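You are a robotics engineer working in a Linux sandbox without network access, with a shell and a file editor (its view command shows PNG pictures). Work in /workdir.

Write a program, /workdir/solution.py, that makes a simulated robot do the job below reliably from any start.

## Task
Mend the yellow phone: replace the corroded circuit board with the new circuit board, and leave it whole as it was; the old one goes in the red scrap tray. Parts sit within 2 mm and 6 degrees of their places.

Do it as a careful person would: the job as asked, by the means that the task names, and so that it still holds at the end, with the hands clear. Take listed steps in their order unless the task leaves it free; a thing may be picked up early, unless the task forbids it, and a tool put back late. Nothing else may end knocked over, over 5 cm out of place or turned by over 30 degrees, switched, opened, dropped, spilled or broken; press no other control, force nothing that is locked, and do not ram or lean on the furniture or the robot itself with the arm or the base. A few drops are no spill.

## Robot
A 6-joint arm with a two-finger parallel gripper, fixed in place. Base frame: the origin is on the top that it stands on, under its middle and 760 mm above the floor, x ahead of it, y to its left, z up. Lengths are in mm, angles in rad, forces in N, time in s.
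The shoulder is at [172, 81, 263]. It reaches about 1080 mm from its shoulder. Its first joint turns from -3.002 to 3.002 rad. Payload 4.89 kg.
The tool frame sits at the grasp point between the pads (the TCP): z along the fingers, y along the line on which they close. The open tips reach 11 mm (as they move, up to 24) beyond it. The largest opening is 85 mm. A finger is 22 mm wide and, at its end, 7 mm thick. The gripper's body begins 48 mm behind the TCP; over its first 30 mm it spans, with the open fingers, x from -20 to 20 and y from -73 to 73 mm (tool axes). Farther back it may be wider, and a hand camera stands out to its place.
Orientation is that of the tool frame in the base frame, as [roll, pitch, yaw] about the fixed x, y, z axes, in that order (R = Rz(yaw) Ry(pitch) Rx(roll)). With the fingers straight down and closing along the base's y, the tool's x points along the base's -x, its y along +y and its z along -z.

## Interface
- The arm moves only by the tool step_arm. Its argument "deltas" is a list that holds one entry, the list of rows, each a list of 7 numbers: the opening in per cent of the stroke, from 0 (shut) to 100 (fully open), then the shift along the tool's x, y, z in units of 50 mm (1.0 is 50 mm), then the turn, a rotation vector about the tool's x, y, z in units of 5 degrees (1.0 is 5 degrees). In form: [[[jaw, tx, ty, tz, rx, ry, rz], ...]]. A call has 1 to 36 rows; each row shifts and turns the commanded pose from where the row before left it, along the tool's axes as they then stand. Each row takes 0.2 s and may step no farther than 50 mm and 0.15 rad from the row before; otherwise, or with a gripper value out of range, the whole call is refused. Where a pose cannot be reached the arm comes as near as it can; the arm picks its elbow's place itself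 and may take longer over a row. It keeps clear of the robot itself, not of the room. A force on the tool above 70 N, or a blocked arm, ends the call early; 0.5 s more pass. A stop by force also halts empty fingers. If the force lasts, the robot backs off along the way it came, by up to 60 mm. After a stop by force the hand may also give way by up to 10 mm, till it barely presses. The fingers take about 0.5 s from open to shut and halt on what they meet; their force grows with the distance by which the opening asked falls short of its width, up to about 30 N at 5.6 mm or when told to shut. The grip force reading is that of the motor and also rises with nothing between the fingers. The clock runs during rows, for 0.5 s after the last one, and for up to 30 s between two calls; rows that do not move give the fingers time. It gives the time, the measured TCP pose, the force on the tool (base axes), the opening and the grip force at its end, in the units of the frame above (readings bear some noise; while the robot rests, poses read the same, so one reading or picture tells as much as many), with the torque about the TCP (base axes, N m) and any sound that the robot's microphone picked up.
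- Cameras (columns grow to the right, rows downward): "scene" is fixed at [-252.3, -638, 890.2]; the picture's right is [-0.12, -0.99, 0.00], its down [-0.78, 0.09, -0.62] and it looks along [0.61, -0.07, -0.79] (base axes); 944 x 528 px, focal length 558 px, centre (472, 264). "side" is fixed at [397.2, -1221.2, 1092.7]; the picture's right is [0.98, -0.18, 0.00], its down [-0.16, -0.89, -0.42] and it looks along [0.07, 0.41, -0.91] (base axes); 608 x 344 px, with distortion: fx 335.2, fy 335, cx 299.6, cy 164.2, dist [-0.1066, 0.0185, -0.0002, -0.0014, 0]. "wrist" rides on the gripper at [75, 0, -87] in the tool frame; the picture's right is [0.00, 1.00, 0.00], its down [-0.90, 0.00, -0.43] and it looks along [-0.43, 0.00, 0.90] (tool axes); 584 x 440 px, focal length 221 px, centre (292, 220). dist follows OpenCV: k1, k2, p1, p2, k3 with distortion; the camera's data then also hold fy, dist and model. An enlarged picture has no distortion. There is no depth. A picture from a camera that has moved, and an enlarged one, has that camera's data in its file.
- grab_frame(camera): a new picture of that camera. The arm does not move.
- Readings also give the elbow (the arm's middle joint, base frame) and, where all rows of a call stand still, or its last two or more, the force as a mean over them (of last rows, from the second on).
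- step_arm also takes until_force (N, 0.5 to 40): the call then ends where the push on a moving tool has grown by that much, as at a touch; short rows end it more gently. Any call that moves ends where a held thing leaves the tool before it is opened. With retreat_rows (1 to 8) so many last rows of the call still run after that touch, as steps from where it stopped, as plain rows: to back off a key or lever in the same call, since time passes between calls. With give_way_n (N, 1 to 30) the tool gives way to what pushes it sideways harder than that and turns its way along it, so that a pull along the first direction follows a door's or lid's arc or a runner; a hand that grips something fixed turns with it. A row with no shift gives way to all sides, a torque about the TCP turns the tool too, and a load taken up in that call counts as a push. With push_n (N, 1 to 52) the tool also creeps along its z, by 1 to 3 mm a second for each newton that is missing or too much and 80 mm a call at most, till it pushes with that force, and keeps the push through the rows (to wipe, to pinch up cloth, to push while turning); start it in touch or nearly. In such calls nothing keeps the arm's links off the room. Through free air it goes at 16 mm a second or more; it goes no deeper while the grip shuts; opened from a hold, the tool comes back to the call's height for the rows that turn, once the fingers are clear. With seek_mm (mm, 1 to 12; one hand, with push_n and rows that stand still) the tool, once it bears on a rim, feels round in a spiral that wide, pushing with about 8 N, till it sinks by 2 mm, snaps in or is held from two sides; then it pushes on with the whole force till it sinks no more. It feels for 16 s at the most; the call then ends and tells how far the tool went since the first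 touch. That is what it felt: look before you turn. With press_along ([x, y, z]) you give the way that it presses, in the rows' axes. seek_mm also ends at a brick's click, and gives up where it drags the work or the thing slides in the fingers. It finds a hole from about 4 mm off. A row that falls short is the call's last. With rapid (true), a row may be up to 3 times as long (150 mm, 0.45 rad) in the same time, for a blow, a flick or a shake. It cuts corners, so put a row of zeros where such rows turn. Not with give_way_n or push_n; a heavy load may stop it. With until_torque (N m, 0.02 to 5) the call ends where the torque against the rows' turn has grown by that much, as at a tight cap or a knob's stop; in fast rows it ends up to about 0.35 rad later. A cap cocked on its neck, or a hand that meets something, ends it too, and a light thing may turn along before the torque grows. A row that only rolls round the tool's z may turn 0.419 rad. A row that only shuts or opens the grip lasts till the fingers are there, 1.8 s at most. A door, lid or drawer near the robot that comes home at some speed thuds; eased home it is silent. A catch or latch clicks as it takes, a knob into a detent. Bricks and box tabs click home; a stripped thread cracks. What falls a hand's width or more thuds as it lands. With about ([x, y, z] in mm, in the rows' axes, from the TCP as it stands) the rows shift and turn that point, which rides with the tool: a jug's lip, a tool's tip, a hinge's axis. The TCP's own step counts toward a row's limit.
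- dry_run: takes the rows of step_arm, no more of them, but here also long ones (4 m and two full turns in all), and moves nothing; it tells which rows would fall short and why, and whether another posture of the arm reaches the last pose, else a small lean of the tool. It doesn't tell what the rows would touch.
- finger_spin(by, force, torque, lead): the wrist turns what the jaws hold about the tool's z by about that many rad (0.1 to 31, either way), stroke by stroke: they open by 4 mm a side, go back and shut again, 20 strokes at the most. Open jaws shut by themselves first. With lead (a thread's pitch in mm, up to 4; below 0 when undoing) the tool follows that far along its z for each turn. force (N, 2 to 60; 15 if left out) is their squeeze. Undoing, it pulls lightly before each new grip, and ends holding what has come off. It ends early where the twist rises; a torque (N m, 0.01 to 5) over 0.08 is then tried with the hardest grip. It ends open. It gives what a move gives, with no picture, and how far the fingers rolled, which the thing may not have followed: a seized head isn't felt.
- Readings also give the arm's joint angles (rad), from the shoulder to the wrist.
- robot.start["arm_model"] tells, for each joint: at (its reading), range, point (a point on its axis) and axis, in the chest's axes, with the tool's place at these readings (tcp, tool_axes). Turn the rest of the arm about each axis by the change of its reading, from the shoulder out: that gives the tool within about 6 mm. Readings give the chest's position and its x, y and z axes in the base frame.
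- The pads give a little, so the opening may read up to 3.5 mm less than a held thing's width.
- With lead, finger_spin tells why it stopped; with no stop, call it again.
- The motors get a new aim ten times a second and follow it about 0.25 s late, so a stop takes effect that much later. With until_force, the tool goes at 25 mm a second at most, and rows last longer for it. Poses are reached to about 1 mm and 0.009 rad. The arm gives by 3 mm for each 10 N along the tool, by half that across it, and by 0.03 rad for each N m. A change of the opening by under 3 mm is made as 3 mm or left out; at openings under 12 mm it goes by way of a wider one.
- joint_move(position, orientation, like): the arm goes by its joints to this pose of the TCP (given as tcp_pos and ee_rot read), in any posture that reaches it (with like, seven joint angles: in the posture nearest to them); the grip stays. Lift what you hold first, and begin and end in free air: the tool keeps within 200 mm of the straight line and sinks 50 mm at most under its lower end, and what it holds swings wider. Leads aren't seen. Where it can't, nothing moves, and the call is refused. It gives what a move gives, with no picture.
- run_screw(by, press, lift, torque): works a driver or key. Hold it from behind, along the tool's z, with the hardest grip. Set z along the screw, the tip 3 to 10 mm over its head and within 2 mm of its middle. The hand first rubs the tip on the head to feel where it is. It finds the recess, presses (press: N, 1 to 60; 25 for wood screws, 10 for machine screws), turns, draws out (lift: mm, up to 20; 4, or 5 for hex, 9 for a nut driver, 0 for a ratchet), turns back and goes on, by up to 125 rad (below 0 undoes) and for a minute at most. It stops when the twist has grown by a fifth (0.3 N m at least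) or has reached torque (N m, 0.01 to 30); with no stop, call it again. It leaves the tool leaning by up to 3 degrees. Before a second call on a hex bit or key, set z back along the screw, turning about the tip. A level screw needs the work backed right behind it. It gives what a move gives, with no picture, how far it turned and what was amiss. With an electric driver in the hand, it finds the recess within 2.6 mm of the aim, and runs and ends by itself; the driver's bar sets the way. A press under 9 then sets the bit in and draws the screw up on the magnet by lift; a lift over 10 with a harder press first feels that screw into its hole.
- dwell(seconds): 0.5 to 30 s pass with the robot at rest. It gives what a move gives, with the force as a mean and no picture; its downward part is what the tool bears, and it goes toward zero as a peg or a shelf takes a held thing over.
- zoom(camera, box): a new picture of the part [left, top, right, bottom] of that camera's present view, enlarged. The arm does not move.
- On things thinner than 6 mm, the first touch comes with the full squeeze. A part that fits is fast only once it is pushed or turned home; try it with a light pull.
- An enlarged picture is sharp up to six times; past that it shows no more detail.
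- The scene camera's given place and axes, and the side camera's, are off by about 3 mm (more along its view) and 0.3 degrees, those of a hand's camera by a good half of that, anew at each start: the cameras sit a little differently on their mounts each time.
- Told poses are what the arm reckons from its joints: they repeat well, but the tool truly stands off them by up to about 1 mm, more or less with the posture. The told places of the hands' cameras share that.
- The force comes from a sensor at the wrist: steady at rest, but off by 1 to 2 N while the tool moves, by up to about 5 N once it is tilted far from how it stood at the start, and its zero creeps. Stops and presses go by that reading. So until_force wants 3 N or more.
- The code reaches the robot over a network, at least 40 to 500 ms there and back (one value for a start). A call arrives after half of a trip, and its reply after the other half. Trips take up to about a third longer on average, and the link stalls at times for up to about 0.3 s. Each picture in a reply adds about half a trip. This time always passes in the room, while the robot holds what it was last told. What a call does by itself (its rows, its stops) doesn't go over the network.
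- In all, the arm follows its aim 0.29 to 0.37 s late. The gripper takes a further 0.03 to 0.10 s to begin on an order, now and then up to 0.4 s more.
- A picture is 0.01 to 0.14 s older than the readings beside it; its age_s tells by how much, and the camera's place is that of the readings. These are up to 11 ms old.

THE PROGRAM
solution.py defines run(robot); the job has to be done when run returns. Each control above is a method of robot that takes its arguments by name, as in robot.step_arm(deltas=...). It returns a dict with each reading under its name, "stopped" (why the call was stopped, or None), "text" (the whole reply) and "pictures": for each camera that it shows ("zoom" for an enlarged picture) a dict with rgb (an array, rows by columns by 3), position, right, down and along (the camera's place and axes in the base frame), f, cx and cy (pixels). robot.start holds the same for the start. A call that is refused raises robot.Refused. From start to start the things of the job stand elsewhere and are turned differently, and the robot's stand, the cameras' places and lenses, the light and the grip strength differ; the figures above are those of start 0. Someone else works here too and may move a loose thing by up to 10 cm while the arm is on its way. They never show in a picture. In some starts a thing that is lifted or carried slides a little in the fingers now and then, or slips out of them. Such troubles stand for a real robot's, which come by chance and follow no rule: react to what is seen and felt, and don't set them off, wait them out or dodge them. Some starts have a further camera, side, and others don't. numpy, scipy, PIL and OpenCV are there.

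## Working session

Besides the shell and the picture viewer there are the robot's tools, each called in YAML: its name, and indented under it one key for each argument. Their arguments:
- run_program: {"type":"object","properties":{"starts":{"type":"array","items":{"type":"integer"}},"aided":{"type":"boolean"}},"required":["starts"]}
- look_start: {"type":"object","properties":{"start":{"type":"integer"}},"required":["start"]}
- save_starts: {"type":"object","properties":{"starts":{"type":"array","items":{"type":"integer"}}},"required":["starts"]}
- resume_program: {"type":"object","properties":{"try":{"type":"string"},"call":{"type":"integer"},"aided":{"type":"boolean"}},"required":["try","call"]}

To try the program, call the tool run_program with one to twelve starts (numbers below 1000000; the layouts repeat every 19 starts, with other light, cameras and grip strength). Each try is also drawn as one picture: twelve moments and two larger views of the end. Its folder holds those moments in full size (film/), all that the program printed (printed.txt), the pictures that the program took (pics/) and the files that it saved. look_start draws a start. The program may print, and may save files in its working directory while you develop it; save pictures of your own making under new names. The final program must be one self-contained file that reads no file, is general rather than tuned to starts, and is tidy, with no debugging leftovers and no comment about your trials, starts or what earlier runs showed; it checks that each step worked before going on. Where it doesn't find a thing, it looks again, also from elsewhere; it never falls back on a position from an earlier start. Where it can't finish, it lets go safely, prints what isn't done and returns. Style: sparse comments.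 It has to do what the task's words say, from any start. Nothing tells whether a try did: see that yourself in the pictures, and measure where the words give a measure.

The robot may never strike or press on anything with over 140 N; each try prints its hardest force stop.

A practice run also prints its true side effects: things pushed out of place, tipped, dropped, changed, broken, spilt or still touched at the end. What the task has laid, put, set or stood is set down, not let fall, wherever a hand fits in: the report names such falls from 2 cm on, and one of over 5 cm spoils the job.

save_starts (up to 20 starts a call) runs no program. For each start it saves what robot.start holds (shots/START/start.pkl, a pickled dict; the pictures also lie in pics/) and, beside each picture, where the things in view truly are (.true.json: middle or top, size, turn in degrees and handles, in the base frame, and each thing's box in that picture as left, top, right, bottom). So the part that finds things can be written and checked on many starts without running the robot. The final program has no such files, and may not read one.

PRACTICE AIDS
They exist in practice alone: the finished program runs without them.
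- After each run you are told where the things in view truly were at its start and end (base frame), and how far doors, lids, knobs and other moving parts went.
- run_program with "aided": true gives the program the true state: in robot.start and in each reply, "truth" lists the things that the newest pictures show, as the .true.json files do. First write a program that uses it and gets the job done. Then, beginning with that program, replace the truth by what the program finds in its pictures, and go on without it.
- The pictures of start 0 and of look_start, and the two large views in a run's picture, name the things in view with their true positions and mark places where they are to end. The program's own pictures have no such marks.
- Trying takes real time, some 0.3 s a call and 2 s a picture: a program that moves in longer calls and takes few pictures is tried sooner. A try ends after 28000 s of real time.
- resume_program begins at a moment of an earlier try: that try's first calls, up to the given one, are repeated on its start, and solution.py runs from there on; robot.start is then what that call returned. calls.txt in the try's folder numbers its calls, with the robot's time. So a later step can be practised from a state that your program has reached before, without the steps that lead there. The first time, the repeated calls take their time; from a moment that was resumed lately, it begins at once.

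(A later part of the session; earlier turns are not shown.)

```bash
cd /workdir; cat src/20_vision.py src/25_colour.py
```

```text
# ---------------------------------------------------------------- seeing

class View:
    """One picture. `mount` is the shared correction of its camera's told place."""

    def __init__(self, picture, mount=None, blockers=()):
        self.rgb = np.asarray(picture['rgb'])[..., :3].astype(np.float32)
        axes = np.column_stack([picture['right'], picture['down'], picture['along']])
        self.told = pose(picture['position'], Rotation.from_matrix(axes).as_matrix())
        self.focal = np.array([picture['f'], picture.get('fy', picture['f'])])
        self.centre = np.array([picture['cx'], picture['cy']]) - 0.5
        self.dist = picture.get('dist')
        self.mount = np.zeros(6) if mount is None else mount
        self.clear = np.ones(self.rgb.shape[:2], np.uint8)
        for solid in blockers:
            hull = cv2.convexHull(np.clip(self.project(solid), -2e4, 2e4).round().astype(np.int32))
            cv2.fillConvexPoly(self.clear, hull, 0)

    def camera(self, mount=None):
        mount = self.mount if mount is None else mount
        return self.told @ pose(mount[:3], mount[3:])

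    def project(self, points, mount=None):
        q = place(inv(self.camera(mount)), points)
        xy = q[..., :2] / np.maximum(q[..., 2:], 1.0)
        if self.dist is not None:
            r2 = np.minimum((xy ** 2).sum(-1, keepdims=True), 2.0)
            xy = xy * (1 + self.dist[0] * r2 + self.dist[1] * r2 ** 2)
        return xy * self.focal + self.centre

    def sample(self, uv, image=None):
        uv = np.clip(uv, -1e4, 1e4).astype(np.float32)
        image = self.rgb if image is None else image
        return cv2.remap(image, uv[..., 0], uv[..., 1], cv2.INTER_LINEAR, borderMode=cv2.BORDER_REPLICATE)

    def shows(self, uv):
        col, row = np.round(np.clip(uv, -9, 1e4)).astype(int).transpose(-1, *range(uv.ndim - 1))
        h, w = self.clear.shape
        inside = (col > 0) & (col < w - 1) & (row > 0) & (row < h - 1)
        return inside & (self.clear[np.clip(row, 0, h - 1), np.clip(col, 0, w - 1)] > 0)

    def scale(self, point):
        """Pixels per mm at a point."""
        return self.focal[0] / max(place(inv(self.camera()), point)[2], 1.0)

    def rectify(self, plane, half, cell):
        """The picture on the xy plane of a pose (rows along y), and where it is visible."""
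        xs, ys = (np.arange(-int(h / cell), int(h / cell) + 1) * cell for h in half)
        x, y = np.meshgrid(xs, ys)
        uv = self.project(place(plane, np.stack([x, y, 0 * x], -1)))
        blur = 0.4 * cell * self.scale(plane[:3, 3])
        image = cv2.GaussianBlur(self.rgb, (0, 0), blur) if blur > 0.5 else self.rgb
        return self.sample(uv, image), self.shows(uv), xs, ys


class Edges:
    """The edges that a view shows within `span` mm of where a posed part has its own."""

    def __init__(self, view, part, T, span):
        self.view = view
        points = part.points.copy()
        facing = ((place(inv(T), view.camera()[:3, 3]) - points) * part.normals).sum(1) > 0
        points[facing, 2] = part.lows[facing]
        uv = view.project(place(T, points))
        along = view.project(place(T, points + np.cross((0, 0, 1), part.normals) * 0.1)) - uv
        out = view.project(place(T, points + part.normals * 0.1)) - uv
        along /= np.linalg.norm(along, axis=1, keepdims=True) + 1e-12
        normal = along[:, ::-1] * (1, -1)
        normal *= np.sign((normal * out).sum(1, keepdims=True))
        density = np.maximum((normal * out).sum(1) * 10, 0.05)
        margin = (0.8 * density + 1)[:, None] * normal
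        keep = view.shows(uv + margin) & view.shows(uv - margin)
        self.index = np.flatnonzero(keep)
        self.points, self.normal, self.density = points[keep], normal[keep], density[keep]
        self.polar = part.tints[keep].sum(1).clip(-1, 1)
        self.is_mark = part.is_mark[keep]
        self.target = uv[keep]
        self.found = np.zeros(len(self.index), bool)
        self.offset = np.zeros(len(self.index))
        if len(self.index):
            self.locate(along[keep], part.tints[keep], span)
        self.sigma = np.hypot(np.where(self.is_mark, 0.1, 0.35), 0.3 / self.density)

    def locate(self, along, tints, span):
        scale = np.median(self.density)
        reach = np.maximum(span * self.density, 1.5)[:, None]
        s = np.arange(-np.ceil(reach.max()) - 2, np.ceil(reach.max()) + 2.1, 0.5)
        image = cv2.GaussianBlur(self.view.rgb, (0, 0), max(0.6, 0.11 * scale))
        ray = self.target[:, None] + s[None, :, None] * self.normal[:, None]
        profile = sum(self.view.sample(ray + k * scale * along[:, None], image) for k in (-0.35, 0, 0.35)) / 3
        change = (profile[:, 2:] - profile[:, :-2]) * max(1.0, 0.2 * scale)
        s = s[1:-1]
        response = np.where(tints.any(1)[:, None], -(change * tints[:, None]).sum(2), np.linalg.norm(change, axis=2))
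        peak = np.zeros(response.shape, bool)
        peak[:, 1:-1] = (response[:, 1:-1] >= response[:, :-2]) & (response[:, 1:-1] > response[:, 2:])
        worth = np.sqrt(response.clip(0)) * (1 - 0.5 * (s / reach) ** 2) * (peak & (np.abs(s) <= reach))
        rows, k = np.arange(len(worth)), worth.argmax(1).clip(1, len(s) - 2)
        a, b, c = (response[rows, k + i] for i in (-1, 0, 1))
        shift = s[k] + 0.25 * (a - c) / np.minimum(a - 2 * b + c, -1e-6)
        self.found = (worth[rows, k] > 0) & (b > 3.5)
        shift = np.where(self.found, shift, 0)
        self.offset = shift / self.density
        self.target = self.target + shift[:, None] * self.normal

    def misfit(self, T, bloom, mount=None):
        """Distances in mm; light areas look `bloom` pixels wider than they are."""
        uv = self.view.project(place(T, self.points), mount)
        return (((uv - self.target) * self.normal).sum(1) + bloom * self.polar) / self.density * self.found


def solve(misfit, x, spread, sigma, width):
    """Robust Gauss-Newton; x is drawn toward zero with the given spread."""
    for _ in range(4):
        r = misfit(x)
        J = np.column_stack([(misfit(x + d) - r) / 1e-3 for d in np.diag(spread) * 1e-3])
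        w = 0.4 / sigma ** 2 / (1 + (r / np.maximum(width, 1.5 * sigma)) ** 2) ** 2
        x = x - spread * np.linalg.solve(J.T @ (J * w[:, None]) + np.eye(len(x)), J.T @ (w * r) + x / spread)
    return x


def nudged(part, T, x):
    return T @ pose(part.middle) @ pose(x[:3], x[3:6]) @ pose(-part.middle)


def agreement(part, views, T):
    """Share of the part's visible edges that the views show in their places."""
    edges = [Edges(view, part, T, 0.9) for view in views]
    weight = np.concatenate([np.where(e.is_mark, 1.0, 0.4) for e in edges])
    good = np.concatenate([e.found & (np.abs(e.offset) < 2.2 * e.sigma + 0.1) for e in edges])
    whole = np.where(part.is_mark, 1.0, 0.4).sum()
    share = (weight * good).sum() / max(weight.sum(), 0.5 * whole)
    red, _, blue = views[0].sample(views[0].project(place(T, part.face))[None])[0].T + 12
    return share if part.blue else share * min(1, 1.25 - np.mean(blue > 1.5 * red))


def fit(part, views, T, spread, spans=(2.0, 1.2, 0.7, 0.5)):
    """Refines a part's pose; returns it and its agreement."""
    spread = np.r_[spread, 0.4]
    x = np.zeros(7)
    for span in spans:
        edges = [Edges(view, part, nudged(part, T, x), span) for view in views]
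        x = solve(lambda x: np.concatenate([e.misfit(nudged(part, T, x), x[6]) for e in edges]),
                  x, spread, np.concatenate([e.sigma for e in edges]), 0.5 * span - 0.1)
    T = nudged(part, T, x)
    return T, agreement(part, views, T)


def reconcile(part, sightings, T):
    """The camera mount and part pose that explain several (view, apparent pose) pairs; T's height is known."""
    edges = [Edges(view, part, seen, 0.6) for view, seen in sightings]
    spread = np.array([5, 5, 0.03, 0.002, 0.002, 0.05, 0.4, 3, 3, 3, 0.004, 0.004, 0.004])
    x = np.zeros(13)
    for width in (10, 1, 0.2):
        x = solve(lambda x: np.concatenate([e.misfit(nudged(part, T, x), x[6], x[7:]) for e in edges]),
                  x, spread, np.concatenate([e.sigma for e in edges]), width)
    return x[7:], nudged(part, T, x)


def candidates(part, view, T, radius, swing, count=4):
    """Poses within `radius` mm and `swing` rad of T, in its plane, whose edges match the view."""
    size = np.hypot(*part.half)
    plane = T @ pose(part.middle)
    cell = max(0.8 / view.scale(plane[:3, 3]), min(size / 45, 0.8), 0.3)
    image, seen, xs, ys = view.rectify(plane, (radius + size + 3,) * 2, cell)
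    gx, gy = (cv2.Sobel(image, cv2.CV_32F, *d) / 8 for d in ((1, 0), (0, 1)))
    soft = lambda a: cv2.GaussianBlur(a.sum(2), (0, 0), 0.9)
    field = (soft(gx * gx - gy * gy) + 2j * soft(gx * gy)) / (soft(gx * gx + gy * gy) + 30)
    field = field * cv2.erode(seen.astype(np.uint8), np.ones((5, 5), np.uint8))
    shape = [fft.next_fast_len(n) for n in field.shape]
    spectrum = fft.fft2(field.astype(np.complex64), shape)
    eye = place(inv(plane), view.camera()[:3, 3])
    lean = (eye[0] + 1j * eye[1]) / eye[2]
    points = part.points - part.middle
    spots, normals = points[:, 0] + 1j * points[:, 1], part.normals[:, 0] + 1j * part.normals[:, 1]
    weight = np.where(part.is_mark, 1.0, 0.6)
    step = min(2 * cell / size, 0.12)
    swing = min(swing, np.pi / part.symmetry)
    best, best_yaw = np.full(field.shape, -np.inf), np.zeros(field.shape)
    for yaw in np.linspace(-swing, swing, 2 * int(np.ceil(swing / step)) + 1):
        at = (spots * np.exp(1j * yaw) - points[:, 2] * lean) / cell
        stamp = np.zeros(shape, np.complex64)
        np.add.at(stamp, (np.round(at.imag).astype(int), np.round(at.real).astype(int)),
                  weight * (normals * np.exp(1j * yaw)) ** 2)
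        score = fft.ifft2(spectrum * fft.fft2(stamp).conj()).real[:len(ys), :len(xs)]
        best_yaw[score > best] = yaw
        best = np.maximum(best, score)
    best[(np.abs(ys)[:, None] > radius) | (np.abs(xs) > radius)] = -np.inf
    poses = []
    for _ in range(count):
        row, col = np.unravel_index(best.argmax(), best.shape)
        if best[row, col] < 0.12 * weight.sum():
            break
        poses.append(nudged(part, T, (xs[col], ys[row], 0, 0, 0, best_yaw[row, col])))
        best[np.hypot(ys[:, None] - ys[row], xs - xs[col]) < 3] = -np.inf
    return poses


def search(part, view, guesses, radius, swing, spread):
    """The best pose of a part near any of the guesses, and its agreement."""
    results = [(None, 0.0)]
    for guess in guesses:
        for T in candidates(part, view, guess, radius, swing):
            results.append(fit(part, [view], T, spread))
            if results[-1][1] > 0.85:
                return results[-1]
    return max(results, key=lambda result: result[1])


def hues(rgb):
    """Masks of yellow, blue and red pixels."""
    r, g, b = np.moveaxis(rgb + 6, -1, 0)
    return ((r > 1.5 * b) & (g > 1.3 * b) & (g > 0.58 * r) & (r > 0.92 * g) & (r > 70),
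            (b > 1.22 * r) & (b > 1.03 * g) & (g > 0.95 * r),
            (r > 1.5 * g) & (r > 1.45 * b))


def yellow_spots(view):
    """Places of phone-sized yellow things that lie among blue, each with a score, best first."""
    cell = 3.0
    image, seen, xs, ys = view.rectify(flat(0, 0, SHELL.top - 4), (1150, 1150), cell)
    yellow, blue, _ = (mask & seen for mask in hues(image))
    count, labels, stats, middles = cv2.connectedComponentsWithStats(
        cv2.morphologyEx(yellow.astype(np.uint8), cv2.MORPH_CLOSE, np.ones((3, 3), np.uint8)))
    spots = []
    for k in range(1, count):
        if not 900 < stats[k, cv2.CC_STAT_AREA] * cell ** 2 < 14000:
            continue
        rows, cols = np.nonzero(labels == k)
        (x, y), sides, _ = cv2.minAreaRect(np.c_[xs[cols], ys[rows]].astype(np.float32))
        distance = np.hypot(xs - x, ys[:, None] - y)
        ring = seen & (distance > 60) & (distance < 120)
        likeness = np.exp(-np.sum((np.log((np.sort(sides) + 1) / (64, 126)) / 0.45) ** 2))
        spots.append(((blue[ring].sum() / max(ring.sum(), 1) + 0.05) * likeness, np.array([x, y, 0.0])))
    return sorted(spots, key=lambda spot: -spot[0])
```

```bash
cd /workdir; cat src/30_arm.py src/40_job.py
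```

```text
# ---------------------------------------------------------------- moving

STROKE = 85.0
ROLL_LIMIT = 2.95


class Arm:
    def __init__(self, robot):
        self.robot = robot
        self.mount = np.zeros(6)
        self.read(robot.start)
        self.aim = self.tool.copy()
        self.lens_places = [inv(self.tool) @ View(robot.start['pictures']['wrist']).told]
        self.opening = min(self.width, STROKE)
        self.heard = ''
        self.lost = False

    def read(self, reply):
        self.tool = pose(reply['tcp_pos'], Rotation.from_euler('xyz', reply['ee_rot']).as_matrix())
        self.force = np.array(reply.get('mean force', reply['wrist_force']), float)
        self.width = reply['width']
        self.roll = reply['joint angles'][-1]

    def send(self, rows, **options):
        """Runs rows of (shift in mm, turn in rad); returns why they were cut short, if they were."""
        rows = [[100 * self.opening / STROKE, *map(float, np.r_[shift / 50, turn / np.radians(5)])] for shift, turn in rows]
        for first in range(0, len(rows), 36):
            reply = self.robot.step_arm(deltas=[rows[first:first + 36]], **options)
            self.read(reply)
            self.heard += str(reply.get('heard', ''))
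            trace(reply, options)  #dev
            if reply['stopped']:
                self.lost |= 'left the tool' in reply['stopped']
                self.aim = self.tool.copy()
                return reply['stopped']
        return None

    def move(self, *targets, step=40.0, free=False, **options):
        """Straight lines through the targets; `free` says that nothing is touched at the end."""
        rows = []
        for target in targets:
            shift, turn = (inv(self.aim) @ target)[:3, 3], self.turn_to(target)
            n = max(1, int(np.ceil(max(np.linalg.norm(shift) / step, np.linalg.norm(turn) / 0.14))))
            rows += [(Rotation.from_rotvec(-turn * i / n).apply(shift) / n, turn / n) for i in range(n)]
            self.aim = target.copy()
        stopped = self.send(rows + [(np.zeros(3), np.zeros(3))] * free, **options)
        if free and not stopped:
            drift = inv(self.aim) @ self.tool
            self.aim = self.aim @ pose(0.25 * drift[:3, 3], 0.15 * rotvec(drift))
        return stopped

    def turn_to(self, target):
        return rotvec(inv(self.aim) @ target)

    def roll_at(self, target):
        """The last joint's angle at an upright tool pose, unwrapped."""
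        bearing = lambda T: np.arctan2(T[1, 3], T[0, 3] - 60) - np.arcsin(min(1, 140 / np.hypot(T[1, 3], T[0, 3] - 60)))
        heading = lambda T: np.arctan2(T[1, 0], T[0, 0])
        return self.roll + wrap(bearing(target) - bearing(self.tool)) - wrap(heading(target) - heading(self.tool))

    def travel(self, target, height):
        """Up to `height` if need be, across, and down onto the target."""
        above = lambda T: raised(T, max(0, height - T[2, 3]))
        way = [above(self.aim)] if self.aim[2, 3] < height - 1 else []
        if abs(self.roll_at(target)) > np.pi:
            back = -np.sign(self.roll_at(target))
            way += [above(self.aim) @ pose(turn=(0, 0, back * 2.0 * k)) for k in (1, 2)
                    if abs(self.roll + back * 2.0 * k) < ROLL_LIMIT]
        way += [above(target)] + [target] * bool(target[2, 3] < height)
        return self.move(*way, free=True)

    def hold(self, rows=2):
        return self.send([(np.zeros(3), np.zeros(3))] * rows)

    def grip(self, opening):
        self.opening = float(np.clip(opening, 0, STROKE))
        return self.hold(3)

    def touch(self, target, force=4.0, step=1.0):
        """Moves straight toward the target and tells whether something stopped the tool."""
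        start = self.aim[:3, 3].copy()
        way = target[:3, 3] - start
        stopped = self.move(target, step=step, until_force=force)
        if stopped and "row's line" in stopped:
            self.aim = pose(start + way * (way @ (self.tool[:3, 3] - start)) / (way @ way), target[:3, :3])
        return bool(stopped)

    def lift(self, height, **options):
        return self.move(raised(self.aim, height), **options)

    def blockers(self):
        half, tip = self.width / 2, tip_reach(self.width)
        solids = [corners((-45, 38), (-75, 75), (-62, -58))]
        for s in (-1, 1):
            pad = corners((-11.5, 11.5), (s * (half - 0.2), s * (half + 13)), (tip - 38, tip + 0.5))
            link = np.vstack([corners((-14, 14), (s * (half + 3), s * (half + 19)), (tip - 32,)),
                              corners((-20, 20), (s * (half + 1), s * (half + 34)), (tip - 52,)),
                              corners((-20, 20), (s * (0.6 * half + 2), s * (half + 34)), (-62,))])
            solids += [pad, link]
        return [place(self.tool, solid) for solid in solids]

    def lens(self):
        mean = np.mean(self.lens_places, axis=0)
        return pose(mean[:3, 3], Rotation.from_matrix(mean[:3, :3]).as_matrix())

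    def look(self, points=None, hidden=()):
        """A hand camera picture, enlarged onto the points if there are any."""
        if points is None:
            picture = self.robot.grab_frame(camera='wrist')['pictures']['wrist']
        else:
            lens = self.robot.start['pictures']['wrist']
            size = np.array(lens['rgb'].shape[1::-1])
            q = place(inv(self.tool @ self.lens()), points)
            uv = np.clip(lens['f'] * q[:, :2] / np.maximum(q[:, 2:], 5) + (lens['cx'], lens['cy']), 0, size)
            half = np.maximum(np.ptp(uv, axis=0), size / 6) / 2
            middle = np.clip((uv.min(0) + uv.max(0)) / 2, half, size - half)
            box = [int(v) for v in np.r_[middle - half, middle + half]]
            picture = self.robot.zoom(camera='wrist', box=box)['pictures']['zoom']
        view = View(picture, self.mount, self.blockers() + list(hidden))
        self.lens_places.append(inv(self.tool) @ view.told)
        view.tool = view.told @ inv(self.lens())
        return view


# ---------------------------------------------------------------- the job

MAT, TRAY_FLOOR = 8.0, 12.0
CLEAR = 51.5
UPRIGHT = np.array([[0, 1, 0], [1, 0, 0], [0, 0, -1.0]])
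SEEN = 0.62
LYING = (3, 3, 0.4, 0.005, 0.005, 0.1)
FREE = (3, 3, 3, 0.06, 0.06, 0.1)


class Slip(Exception):
    pass


def level(T):
    return flat(*T[:3, 3], yaw_of(T))


class Job:
    def __init__(self, robot):
        self.robot, self.arm = robot, Arm(robot)
        self.phone = None
        self.where = {}
        self.held = self.hold = None

    def height(self, z):
        return self.phone[2, 3] + z

    def go(self, target, opening=None):
        """Travels with the fingertips and what they hold above everything on the mat."""
        drop = tip_reach(min(self.arm.width, self.arm.opening, STROKE if opening is None else opening))
        if self.held:
            drop = max(drop, place(self.hold, self.held.box)[:, 2].max())
        safe = self.height(CLEAR) + drop
        if self.arm.aim[2, 3] < safe - 1:
            self.arm.move(raised(self.arm.aim, safe - self.arm.aim[2, 3]))
        if opening is not None:
            self.arm.opening = opening
        stopped = self.arm.travel(raised(target, max(0, safe - target[2, 3])), safe)
        self.check_grip()
        if stopped:
            raise Trouble('the arm met something on its way')

    def check_grip(self):
        if self.held and (self.arm.lost or self.arm.width < self.held.width - 3.5):
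            raise Slip

    # finding things

    def find_phone(self):
        arm = self.arm
        pictures = self.robot.start['pictures']
        spots = sorted((spot for picture in pictures.values() for spot in yellow_spots(View(picture))), key=lambda s: -s[0])
        for _, spot in spots[:4]:
            arm.travel(pose(spot + (0, 0, 130) - 45 * arm.aim[:3, 0], arm.aim[:3, :3]), arm.aim[2, 3])
            view = arm.look(spot + corners((-110, 110), (-110, 110), (50,)))
            T, quality = search(SHELL, view, [flat(*spot)], 50, np.pi, (3, 3, 3, 0.003, 0.003, 0.1))
            note('phone', view, SHELL, T, quality)  #dev
            if quality > SEEN:
                self.phone = level(T)
                return
        raise Trouble('the yellow phone was not found')

    def calibrate(self):
        """Fixes the hand camera's mount and the phone's pose from three sides and a touch."""
        arm, sightings = self.arm, []
        way = np.sign(arm.roll_at(self.phone @ pose(turn=UPRIGHT)))
        for yaw, back in ((way * np.pi, 48), (way * np.pi / 2, 62), (0, 48)):
            self.go(self.phone @ flat(0, 0, 0, yaw) @ pose((0, -back, 82), UPRIGHT))
            view = arm.look(SHELL.around(self.phone, 14))
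            T, quality = search(SHELL, view, [self.phone], 15, 0.05, (3, 3, 3, 0.006, 0.006, 0.1))
            note('view', view, SHELL, T, quality)  #dev
            if quality > SEEN:
                sightings.append((view, T))
        self.go(self.phone @ pose((0, 5, 58 + tip_reach(30)), UPRIGHT), opening=30)
        if len(sightings) < 2 or not arm.touch(raised(arm.aim, -18), step=1.5):
            raise Trouble('the phone was not felt where it was seen')
        arm.lift(-1.3)
        T = self.phone.copy()
        T[2, 3] = arm.tool[2, 3] - tip_reach(arm.width) - SHELL.top
        arm.move(raised(arm.aim, 8))
        arm.mount[:], T = reconcile(SHELL, sightings, T)
        say('calib', T[:3, 3], np.degrees(rotvec(T)), arm.mount * (1, 1, 1, 1e3, 1e3, 1e3), [round(agreement(SHELL, [v], T), 2) for v, _ in sightings])  #dev
        self.phone = level(T)
        set_ref(self.phone)  #dev
        for part in (SHELL, BATTERY, SPEAKER, COVER, BLOCK, OLD_BOARD):
            self.where[part] = self.phone

    def survey(self):
        """Finds the new board, the tray and the free parts of the mat from above."""
        self.go(self.phone @ pose((0, -65, 250), UPRIGHT), opening=STROKE)
        self.free = np.zeros((161, 321), bool)
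        best = {NEW_BOARD: (None, 0), TRAY: (None, 0)}
        for side in (-1, 1):
            middle = self.phone @ flat(side * 160, 0)
            view = self.arm.look(place(middle, corners((-170, 170), (-140, 140), (MAT,))))
            image, seen, self.xs, self.ys = view.rectify(raised(self.phone, MAT), (320, 160), 2.0)
            self.free |= hues(image)[1] & seen
            for part, foot in ((NEW_BOARD, 15), (TRAY, MAT)):
                found = search(part, view, [raised(middle, foot - part.foot)], 130, np.pi, LYING)
                note('survey', view, part, *found)  #dev
                best[part] = max(best[part], found, key=lambda result: result[1])
        for part, (T, quality) in best.items():
            if quality < 0.35:
                raise Trouble(f'the {part.name} was not found')
            self.where[part] = T
        self.free = cv2.morphologyEx(self.free.astype(np.uint8), cv2.MORPH_CLOSE, np.ones((4, 4), np.uint8)) > 0

    def hand_for(self, part, T):
        grips = [T @ pose((0, part.middle[1], part.tips + tip_reach(part.width)), UPRIGHT) @ flat(0, 0, 0, yaw)
                 for yaw in (0, np.pi)]
        return grips[int(abs(wrap(self.arm.roll_at(grips[0]))) > ROLL_LIMIT)]

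    def hunt(self, part):
        """Looks for a part that is not where it was, from above and from several sides."""
        middle = inv(self.phone) @ flat(*place(self.where[part], part.middle))
        centre = self.phone @ flat(*middle[:2, 3])
        for yaw in (0, np.pi / 2):
            self.go(centre @ flat(0, 0, 0, yaw) @ pose((0, -20, 170), UPRIGHT), opening=STROKE)
            view = self.arm.look(place(centre, corners((-150, 150), (-150, 150), (MAT,))))
            guesses = [centre @ flat(0, -part.middle[1], z - part.foot) for z in (MAT, 18, 30, 42)]
            T, quality = search(part, view, guesses, 120, np.pi, (3, 3, 6, 0.2, 0.2, 0.1))
            note('hunt', view, part, T, quality)  #dev
            if quality > SEEN:
                self.where[part] = T
                return
        raise Trouble(f'the {part.name} was not found')

    def locate(self, part):
        for attempt in range(3):
            T = self.where[part]
            self.go(self.hand_for(part, level(T)), opening=part.width + 9)
            view = self.arm.look(part.around(T, 12))
            T, quality = search(part, view, [T], 10, 0.3, LYING if attempt == 0 else FREE)
            note('locate', view, part, T, quality)  #dev
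            if quality > SEEN:
                self.where[part] = T
                return T
            self.hunt(part)
        raise Trouble(f'the {part.name} was not found')

    # handling things

    def in_hand(self, part):
        self.check_grip()
        view = self.arm.look(part.around(self.arm.tool @ self.hold, 8))
        spread = (0.15, 3, 0.3 if part is BLOCK else 1.0, 0.01 if part is BLOCK else 0.05, 0.004, 0.01)
        T, quality = search(part, view, [view.tool @ self.hold], 8, 0.0, spread)
        note('in hand', view, part, T, quality, ref=view.tool @ self.hold)  #dev
        if quality > 0.5:
            self.hold = inv(view.tool) @ T

    def pick(self, part):
        arm = self.arm
        for attempt in range(4):
            T = self.locate(part)
            hand = self.hand_for(part, level(T))
            if arm.touch(hand, force=6, step=4):
                continue
            arm.lost = False
            arm.grip(part.width - 8)
            if abs(arm.width - part.width) < 3:
                self.held, self.hold = part, inv(arm.tool) @ T
                arm.move(raised(arm.aim, 8), step=1.5)
                self.check_grip()
                return
            arm.grip(part.width + 9)
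        raise Trouble(f'the {part.name} could not be gripped')

    def release(self, extra=7):
        part = self.held
        self.where[part] = self.arm.tool @ self.hold
        self.held = None
        self.arm.grip(part.width + extra)

    def set_down(self, part, T):
        """Lowers the part onto a flat surface; it is let go only if it lands at T's height."""
        arm = self.arm
        target = T @ inv(self.hold)
        if not arm.touch(raised(target, 3), force=5, step=5):
            arm.touch(raised(target, -4))
        self.check_grip()
        gap = arm.tool[2, 3] - target[2, 3]
        say('set down', part.name, gap)  #dev
        if gap > 2.5:
            return False
        self.release(4)
        return True

    def footprint(self, points):
        mask = np.zeros(self.free.shape, np.uint8)
        cells = (place(inv(self.phone), points)[:, :2] - (self.xs[0], self.ys[0])) / 2
        return cv2.fillConvexPoly(mask, cv2.convexHull(cells.round().astype(np.int32)), 1) > 0

    def free_spot(self, part, avoid):
        """A place on the mat near the part's seat with room all round, also for the fingers."""
        taken = ~self.free
        for other, T in list(self.where.items()) + avoid:
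            if other is not part or avoid:
                taken = taken | self.footprint(other.around(T, 1))
        room = 2 * cv2.distanceTransform((~taken).astype(np.uint8), cv2.DIST_L2, 5)
        least = lambda hx, hy: cv2.erode(room, np.ones((int(hy) | 1, int(hx) | 1), np.uint8), borderValue=0)
        room = np.minimum(least(part.half[0] + 14, 12) + 6, least(*part.half))
        x, y = np.meshgrid(self.xs, self.ys)
        cost = np.hypot(x, 0.7 * (y - part.middle[1])) + 0.3 * (28 - room).clip(0) ** 2
        row, col = np.unravel_index(cost.argmin(), cost.shape)
        say('spot', part.name, self.xs[col], self.ys[row], room[row, col])  #dev
        return self.phone @ flat(self.xs[col], self.ys[row] - part.middle[1], MAT - part.foot)

    def park(self, part):
        avoid = []
        for attempt in range(4):
            T = self.free_spot(part, avoid)
            self.go(T @ inv(self.hold))
            self.in_hand(part)
            if self.set_down(part, T):
                return
            avoid.append((part, T))
        raise Trouble(f'there is no room for the {part.name}')

    def scrap(self, part):
        for attempt in range(6):
            tray = self.where[TRAY]
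            self.go(raised(level(tray), 70 - part.foot) @ inv(self.hold))
            view = self.arm.look(TRAY.around(tray, 100), [part.around(self.arm.tool @ self.hold, 2)])
            found, quality = search(TRAY, view, [tray], 110, 0.8, LYING)
            note('tray', view, TRAY, found, quality)  #dev
            if quality < 0.45:
                continue
            self.where[TRAY] = found
            if np.linalg.norm(found[:2, 3] - tray[:2, 3]) > 15:
                continue
            T = raised(level(found), TRAY_FLOOR + 1.4 - part.foot)
            self.go(T @ inv(self.hold))
            if self.set_down(part, T):
                self.arm.move(raised(self.arm.aim, 8))
                self.arm.grip(part.width - 10)
                return
        raise Trouble('the corroded board could not be laid in the tray')

    def install(self, part):
        arm = self.arm
        seat = self.phone
        if part is BLOCK:
            seat = level(self.where[NEW_BOARD])
            seat[2, 3] = self.phone[2, 3]
        self.go(seat @ inv(self.hold))
        if part is NEW_BOARD:
            pass
        for dx, dy in ((0, 0), (0, 0), (0, 0.7), (0, -0.7), (0.7, 0), (-0.7, 0)):
            self.in_hand(part)
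            target = seat @ flat(dx, dy) @ inv(self.hold)
            above = raised(target, 12 if part is SHELL else 7.5)
            arm.move(above, free=True)
            arm.touch(raised(target, -4))
            self.check_grip()
            say('touch', part.name, (inv(seat) @ arm.tool @ self.hold)[:3, 3], arm.force, arm.heard)  #dev
            arm.heard = ''
            arm.lift(-1.3)
            gap = arm.tool[2, 3] - target[2, 3]
            say('bear', part.name, (inv(seat) @ arm.tool @ self.hold)[:3, 3], arm.force, arm.heard)  #dev
            if part.snaps and gap < 4:
                arm.touch(raised(arm.aim, -12), force=20)
                gap = arm.tool[2, 3] - target[2, 3]
                say('push', part.name, (inv(seat) @ arm.tool @ self.hold)[:3, 3], arm.force, arm.heard)  #dev
            if gap < 1.0:
                arm.move(raised(arm.tool, 0))
                self.release()
                self.go(arm.aim)
                view = arm.look(part.around(seat, 8))
                T, quality = fit(part, [view], seat, LYING if part is BLOCK else FREE)
                note('placed', view, part, T, quality)  #dev
                self.where[part] = T
                return
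            arm.move(above)
        raise Trouble(f'the {part.name} would not go in')

    def transfer(self, part, put):
        for attempt in range(4):
            try:
                self.pick(part)
                return put(part)
            except Slip:
                say('SLIP', part.name)  #dev
                self.where[part] = self.arm.tool @ self.hold
                self.held = None
                self.hunt(part)
        raise Trouble(f'the {part.name} kept slipping')

    def work(self):
        self.find_phone()
        self.calibrate()
        self.survey()
        for part in (SHELL, BATTERY, SPEAKER, COVER, BLOCK):
            self.transfer(part, self.park)
        self.transfer(OLD_BOARD, self.scrap)
        for part in (NEW_BOARD, BLOCK, COVER, SPEAKER, BATTERY, SHELL):
            self.transfer(part, self.install)


def run(robot):
    job = Job(robot)
    try:
        job.work()
    except (Trouble, Slip, robot.Refused) as trouble:
        print('Not done:', repr(trouble))
        note('end', job.arm.look(), None, None, 0)  #dev
    finally:  #dev
        dump()  #dev
    job.arm.move(raised(job.arm.aim, 80))
```

```bash
cd /workdir; cat dev/build.py dev/devlog.py dev/lib.py dev/show.py dev/x_pull.py; ls runs; nproc
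```

```text
import glob,sys,re
src=''.join(open(f).read() for f in sorted(glob.glob('/workdir/src/*.py')))
if 'final' in sys.argv:
    src=''.join(l for l in src.splitlines(True) if not l.rstrip().endswith('#dev')).rstrip()+'\n'
else:
    src+=open('/workdir/dev/devlog.py').read()
for f in sys.argv[1:]:
    if f.endswith('.py'): src+='\n\n'+open(f).read()
compile(src,'solution','exec')
open('/workdir/solution.py','w').write(src)
print(len(src.splitlines()),'lines')


import pickle
np.set_printoptions(precision=2, suppress=True, linewidth=170)
LOG, TRACE, REF, NOW = [], [], [np.eye(4)], [0, 0]


def set_ref(T):
    REF[0] = T


def say(*a):
    text = ' '.join(f'{v:.2f}' if isinstance(v, (float, np.floating)) else str(v) for v in a)
    print(f'{NOW[0]:.0f}', text)
    TRACE.append('## ' + text)


def trace(r, options):
    NOW[0] = r['t']
    p = place(inv(REF[0]), r['tcp_pos'])
    TRACE.append(f"{r['t']} {p} {r['ee_rot']} F{r['wrist_force']} M{r['wrist_torque']} w{r['width']} g{r['gripper_force']} {options or ''} {(r['stopped'] or '')[:60]} {r.get('heard', '')} |J{r['joint angles']}")
    if r['stopped'] and 'as was asked' not in r['stopped']: say('STOP', r['stopped'][:150])
    if 'thud' in str(r.get('heard', '')): say('HEARD', r['heard'])


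def note(tag, view, part, T, q, extra='', ref=None):
    text = ''
    if T is not None:
        D = inv(REF[0] if ref is None else ref) @ T
        text = f"{place(D, part.middle) - (part.middle if ref is not None or tag == 'placed' else 0)} r{np.round(np.degrees(rotvec(D)), 1)}"
    say(f'[{len(LOG)}]', tag, part and part.name, text, float(q), extra)
    LOG.append(dict(tag=tag, rgb=view.rgb.astype(np.uint8), clear=np.packbits(view.clear), told=view.told, focal=view.focal, centre=view.centre, dist=view.dist,
                    mount=view.mount.copy(), tool=getattr(view, 'tool', None), part=part and part.name, T=T, q=q, phone=REF[0]))


def dump():
    pickle.dump(LOG, open('log.pkl', 'wb'))
    open('trace.txt', 'w').write('\n'.join(TRACE))
import glob,pickle,sys,time
src=''.join(open(f).read() for f in sorted(glob.glob('/workdir/src/*.py')))
exec(compile(src,'src','exec'))
np.set_printoptions(precision=2,suppress=True,linewidth=170)
def desc(T,part=None,ref=np.eye(4)):
    D=inv(ref)@T
    p=D[:3,3] if part is None else place(D,part.middle)
    return f"{np.round(p,2)} rot {np.round(np.degrees(rotvec(D)),1)}"
def overlay(view,items):
    im=view.rgb.astype(np.uint8)[:,:,::-1].copy()
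    im[view.clear==0]//=2
    for part,T,col in items:
        if T is None: continue
        e=Edges(view,part,T,.9)
        uv=view.project(place(T,e.points))
        good=e.found&(np.abs(e.offset)<2.2*e.sigma+.1)
        for p,g in zip(uv,good): cv2.circle(im,tuple(int(round(v*8)) for v in p),8,col if g else (0,0,255),-1,cv2.LINE_AA,3)
    return im
def montage(ims,cols,out='/tmp/m.png'):
    H=max(i.shape[0] for i in ims); W=max(i.shape[1] for i in ims)
    M=np.zeros((H*((len(ims)+cols-1)//cols),W*cols,3),np.uint8)
    for k,i in enumerate(ims): M[(k//cols)*H:(k//cols)*H+i.shape[0],(k%cols)*W:(k%cols)*W+i.shape[1]]=i
    cv2.imwrite(out,M)
PARTS={p.name:p for p in globals().values() if isinstance(p,Part)}
def load(run):
    d=glob.glob(f'/workdir/runs/{run}*')[0]
    L=pickle.load(open(d+'/log.pkl','rb'))
    for e in L:
        v=View.__new__(View); v.rgb=e['rgb'].astype(np.float32)
        v.clear=np.unpackbits(e['clear'])[:v.rgb.shape[0]*v.rgb.shape[1]].reshape(v.rgb.shape[:2])
        for k in('told','focal','centre','dist','mount','tool'): setattr(v,k,e[k])
        e['view']=v; e['part']=PARTS.get(e['part'])
    return L
exec(open('/workdir/dev/lib.py').read())
L=load(sys.argv[1]); ims=[]
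for i in map(int,sys.argv[3:]):
    e=L[i]; im=overlay(e['view'],[(e['part'],e['T'],(0,255,0))])
    cv2.putText(im,f"{i} {e['tag']} {e['q']:.2f}",(4,14),0,.5,(0,255,255),1); ims.append(im)
montage(ims,int(sys.argv[2]))
def run(robot):
    robot.start['pictures'] = robot.grab_frame(camera='wrist')['pictures']
    arm = Arm(robot); arm.opening = 50
    hand = arm.aim.copy()
    def heard():
        h = arm.heard; arm.heard = ''; return h
    V = dict(roll=((0,0,0),(.018,0,0)), pitch=((0,0,0),(0,.018,0)), yaw=((0,0,0),(0,0,.018)), side=((0,1,0),(0,0,0)), along=((1,0,0),(0,0,0)), none=((0,0,0),(0,0,0)))
    for rnd in range(2):
      for name, (s, t) in V.items():
        res = []
        arm.lift(3.0); h = heard()
        res.append(f'pull {arm.force[2]:.0f} {h}')
        base = arm.aim.copy()
        for k in (1, -1, 2, -2):
            if 'pop' in h: break
            arm.move(base @ pose(k * np.array(s), k * np.array(t))); h = heard()
            res.append(f'{k}:{h}')
        arm.move(base); arm.move(hand); h += heard()
        if 'pop' in h:
            arm.touch(raised(hand, -18), 34, 2); res.append('push ' + heard())
            arm.move(hand)
        say(name, res, arm.tool[:3, 3] - hand[:3, 3], arm.force)
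    dump()
002_start1
003_start1
004_start1
005_start1
006_start1
007_start1
008_start0
008_start2
008_start3
009_start3
010_start3
011_start1
011_start3
012_start3
013_start3
2
```

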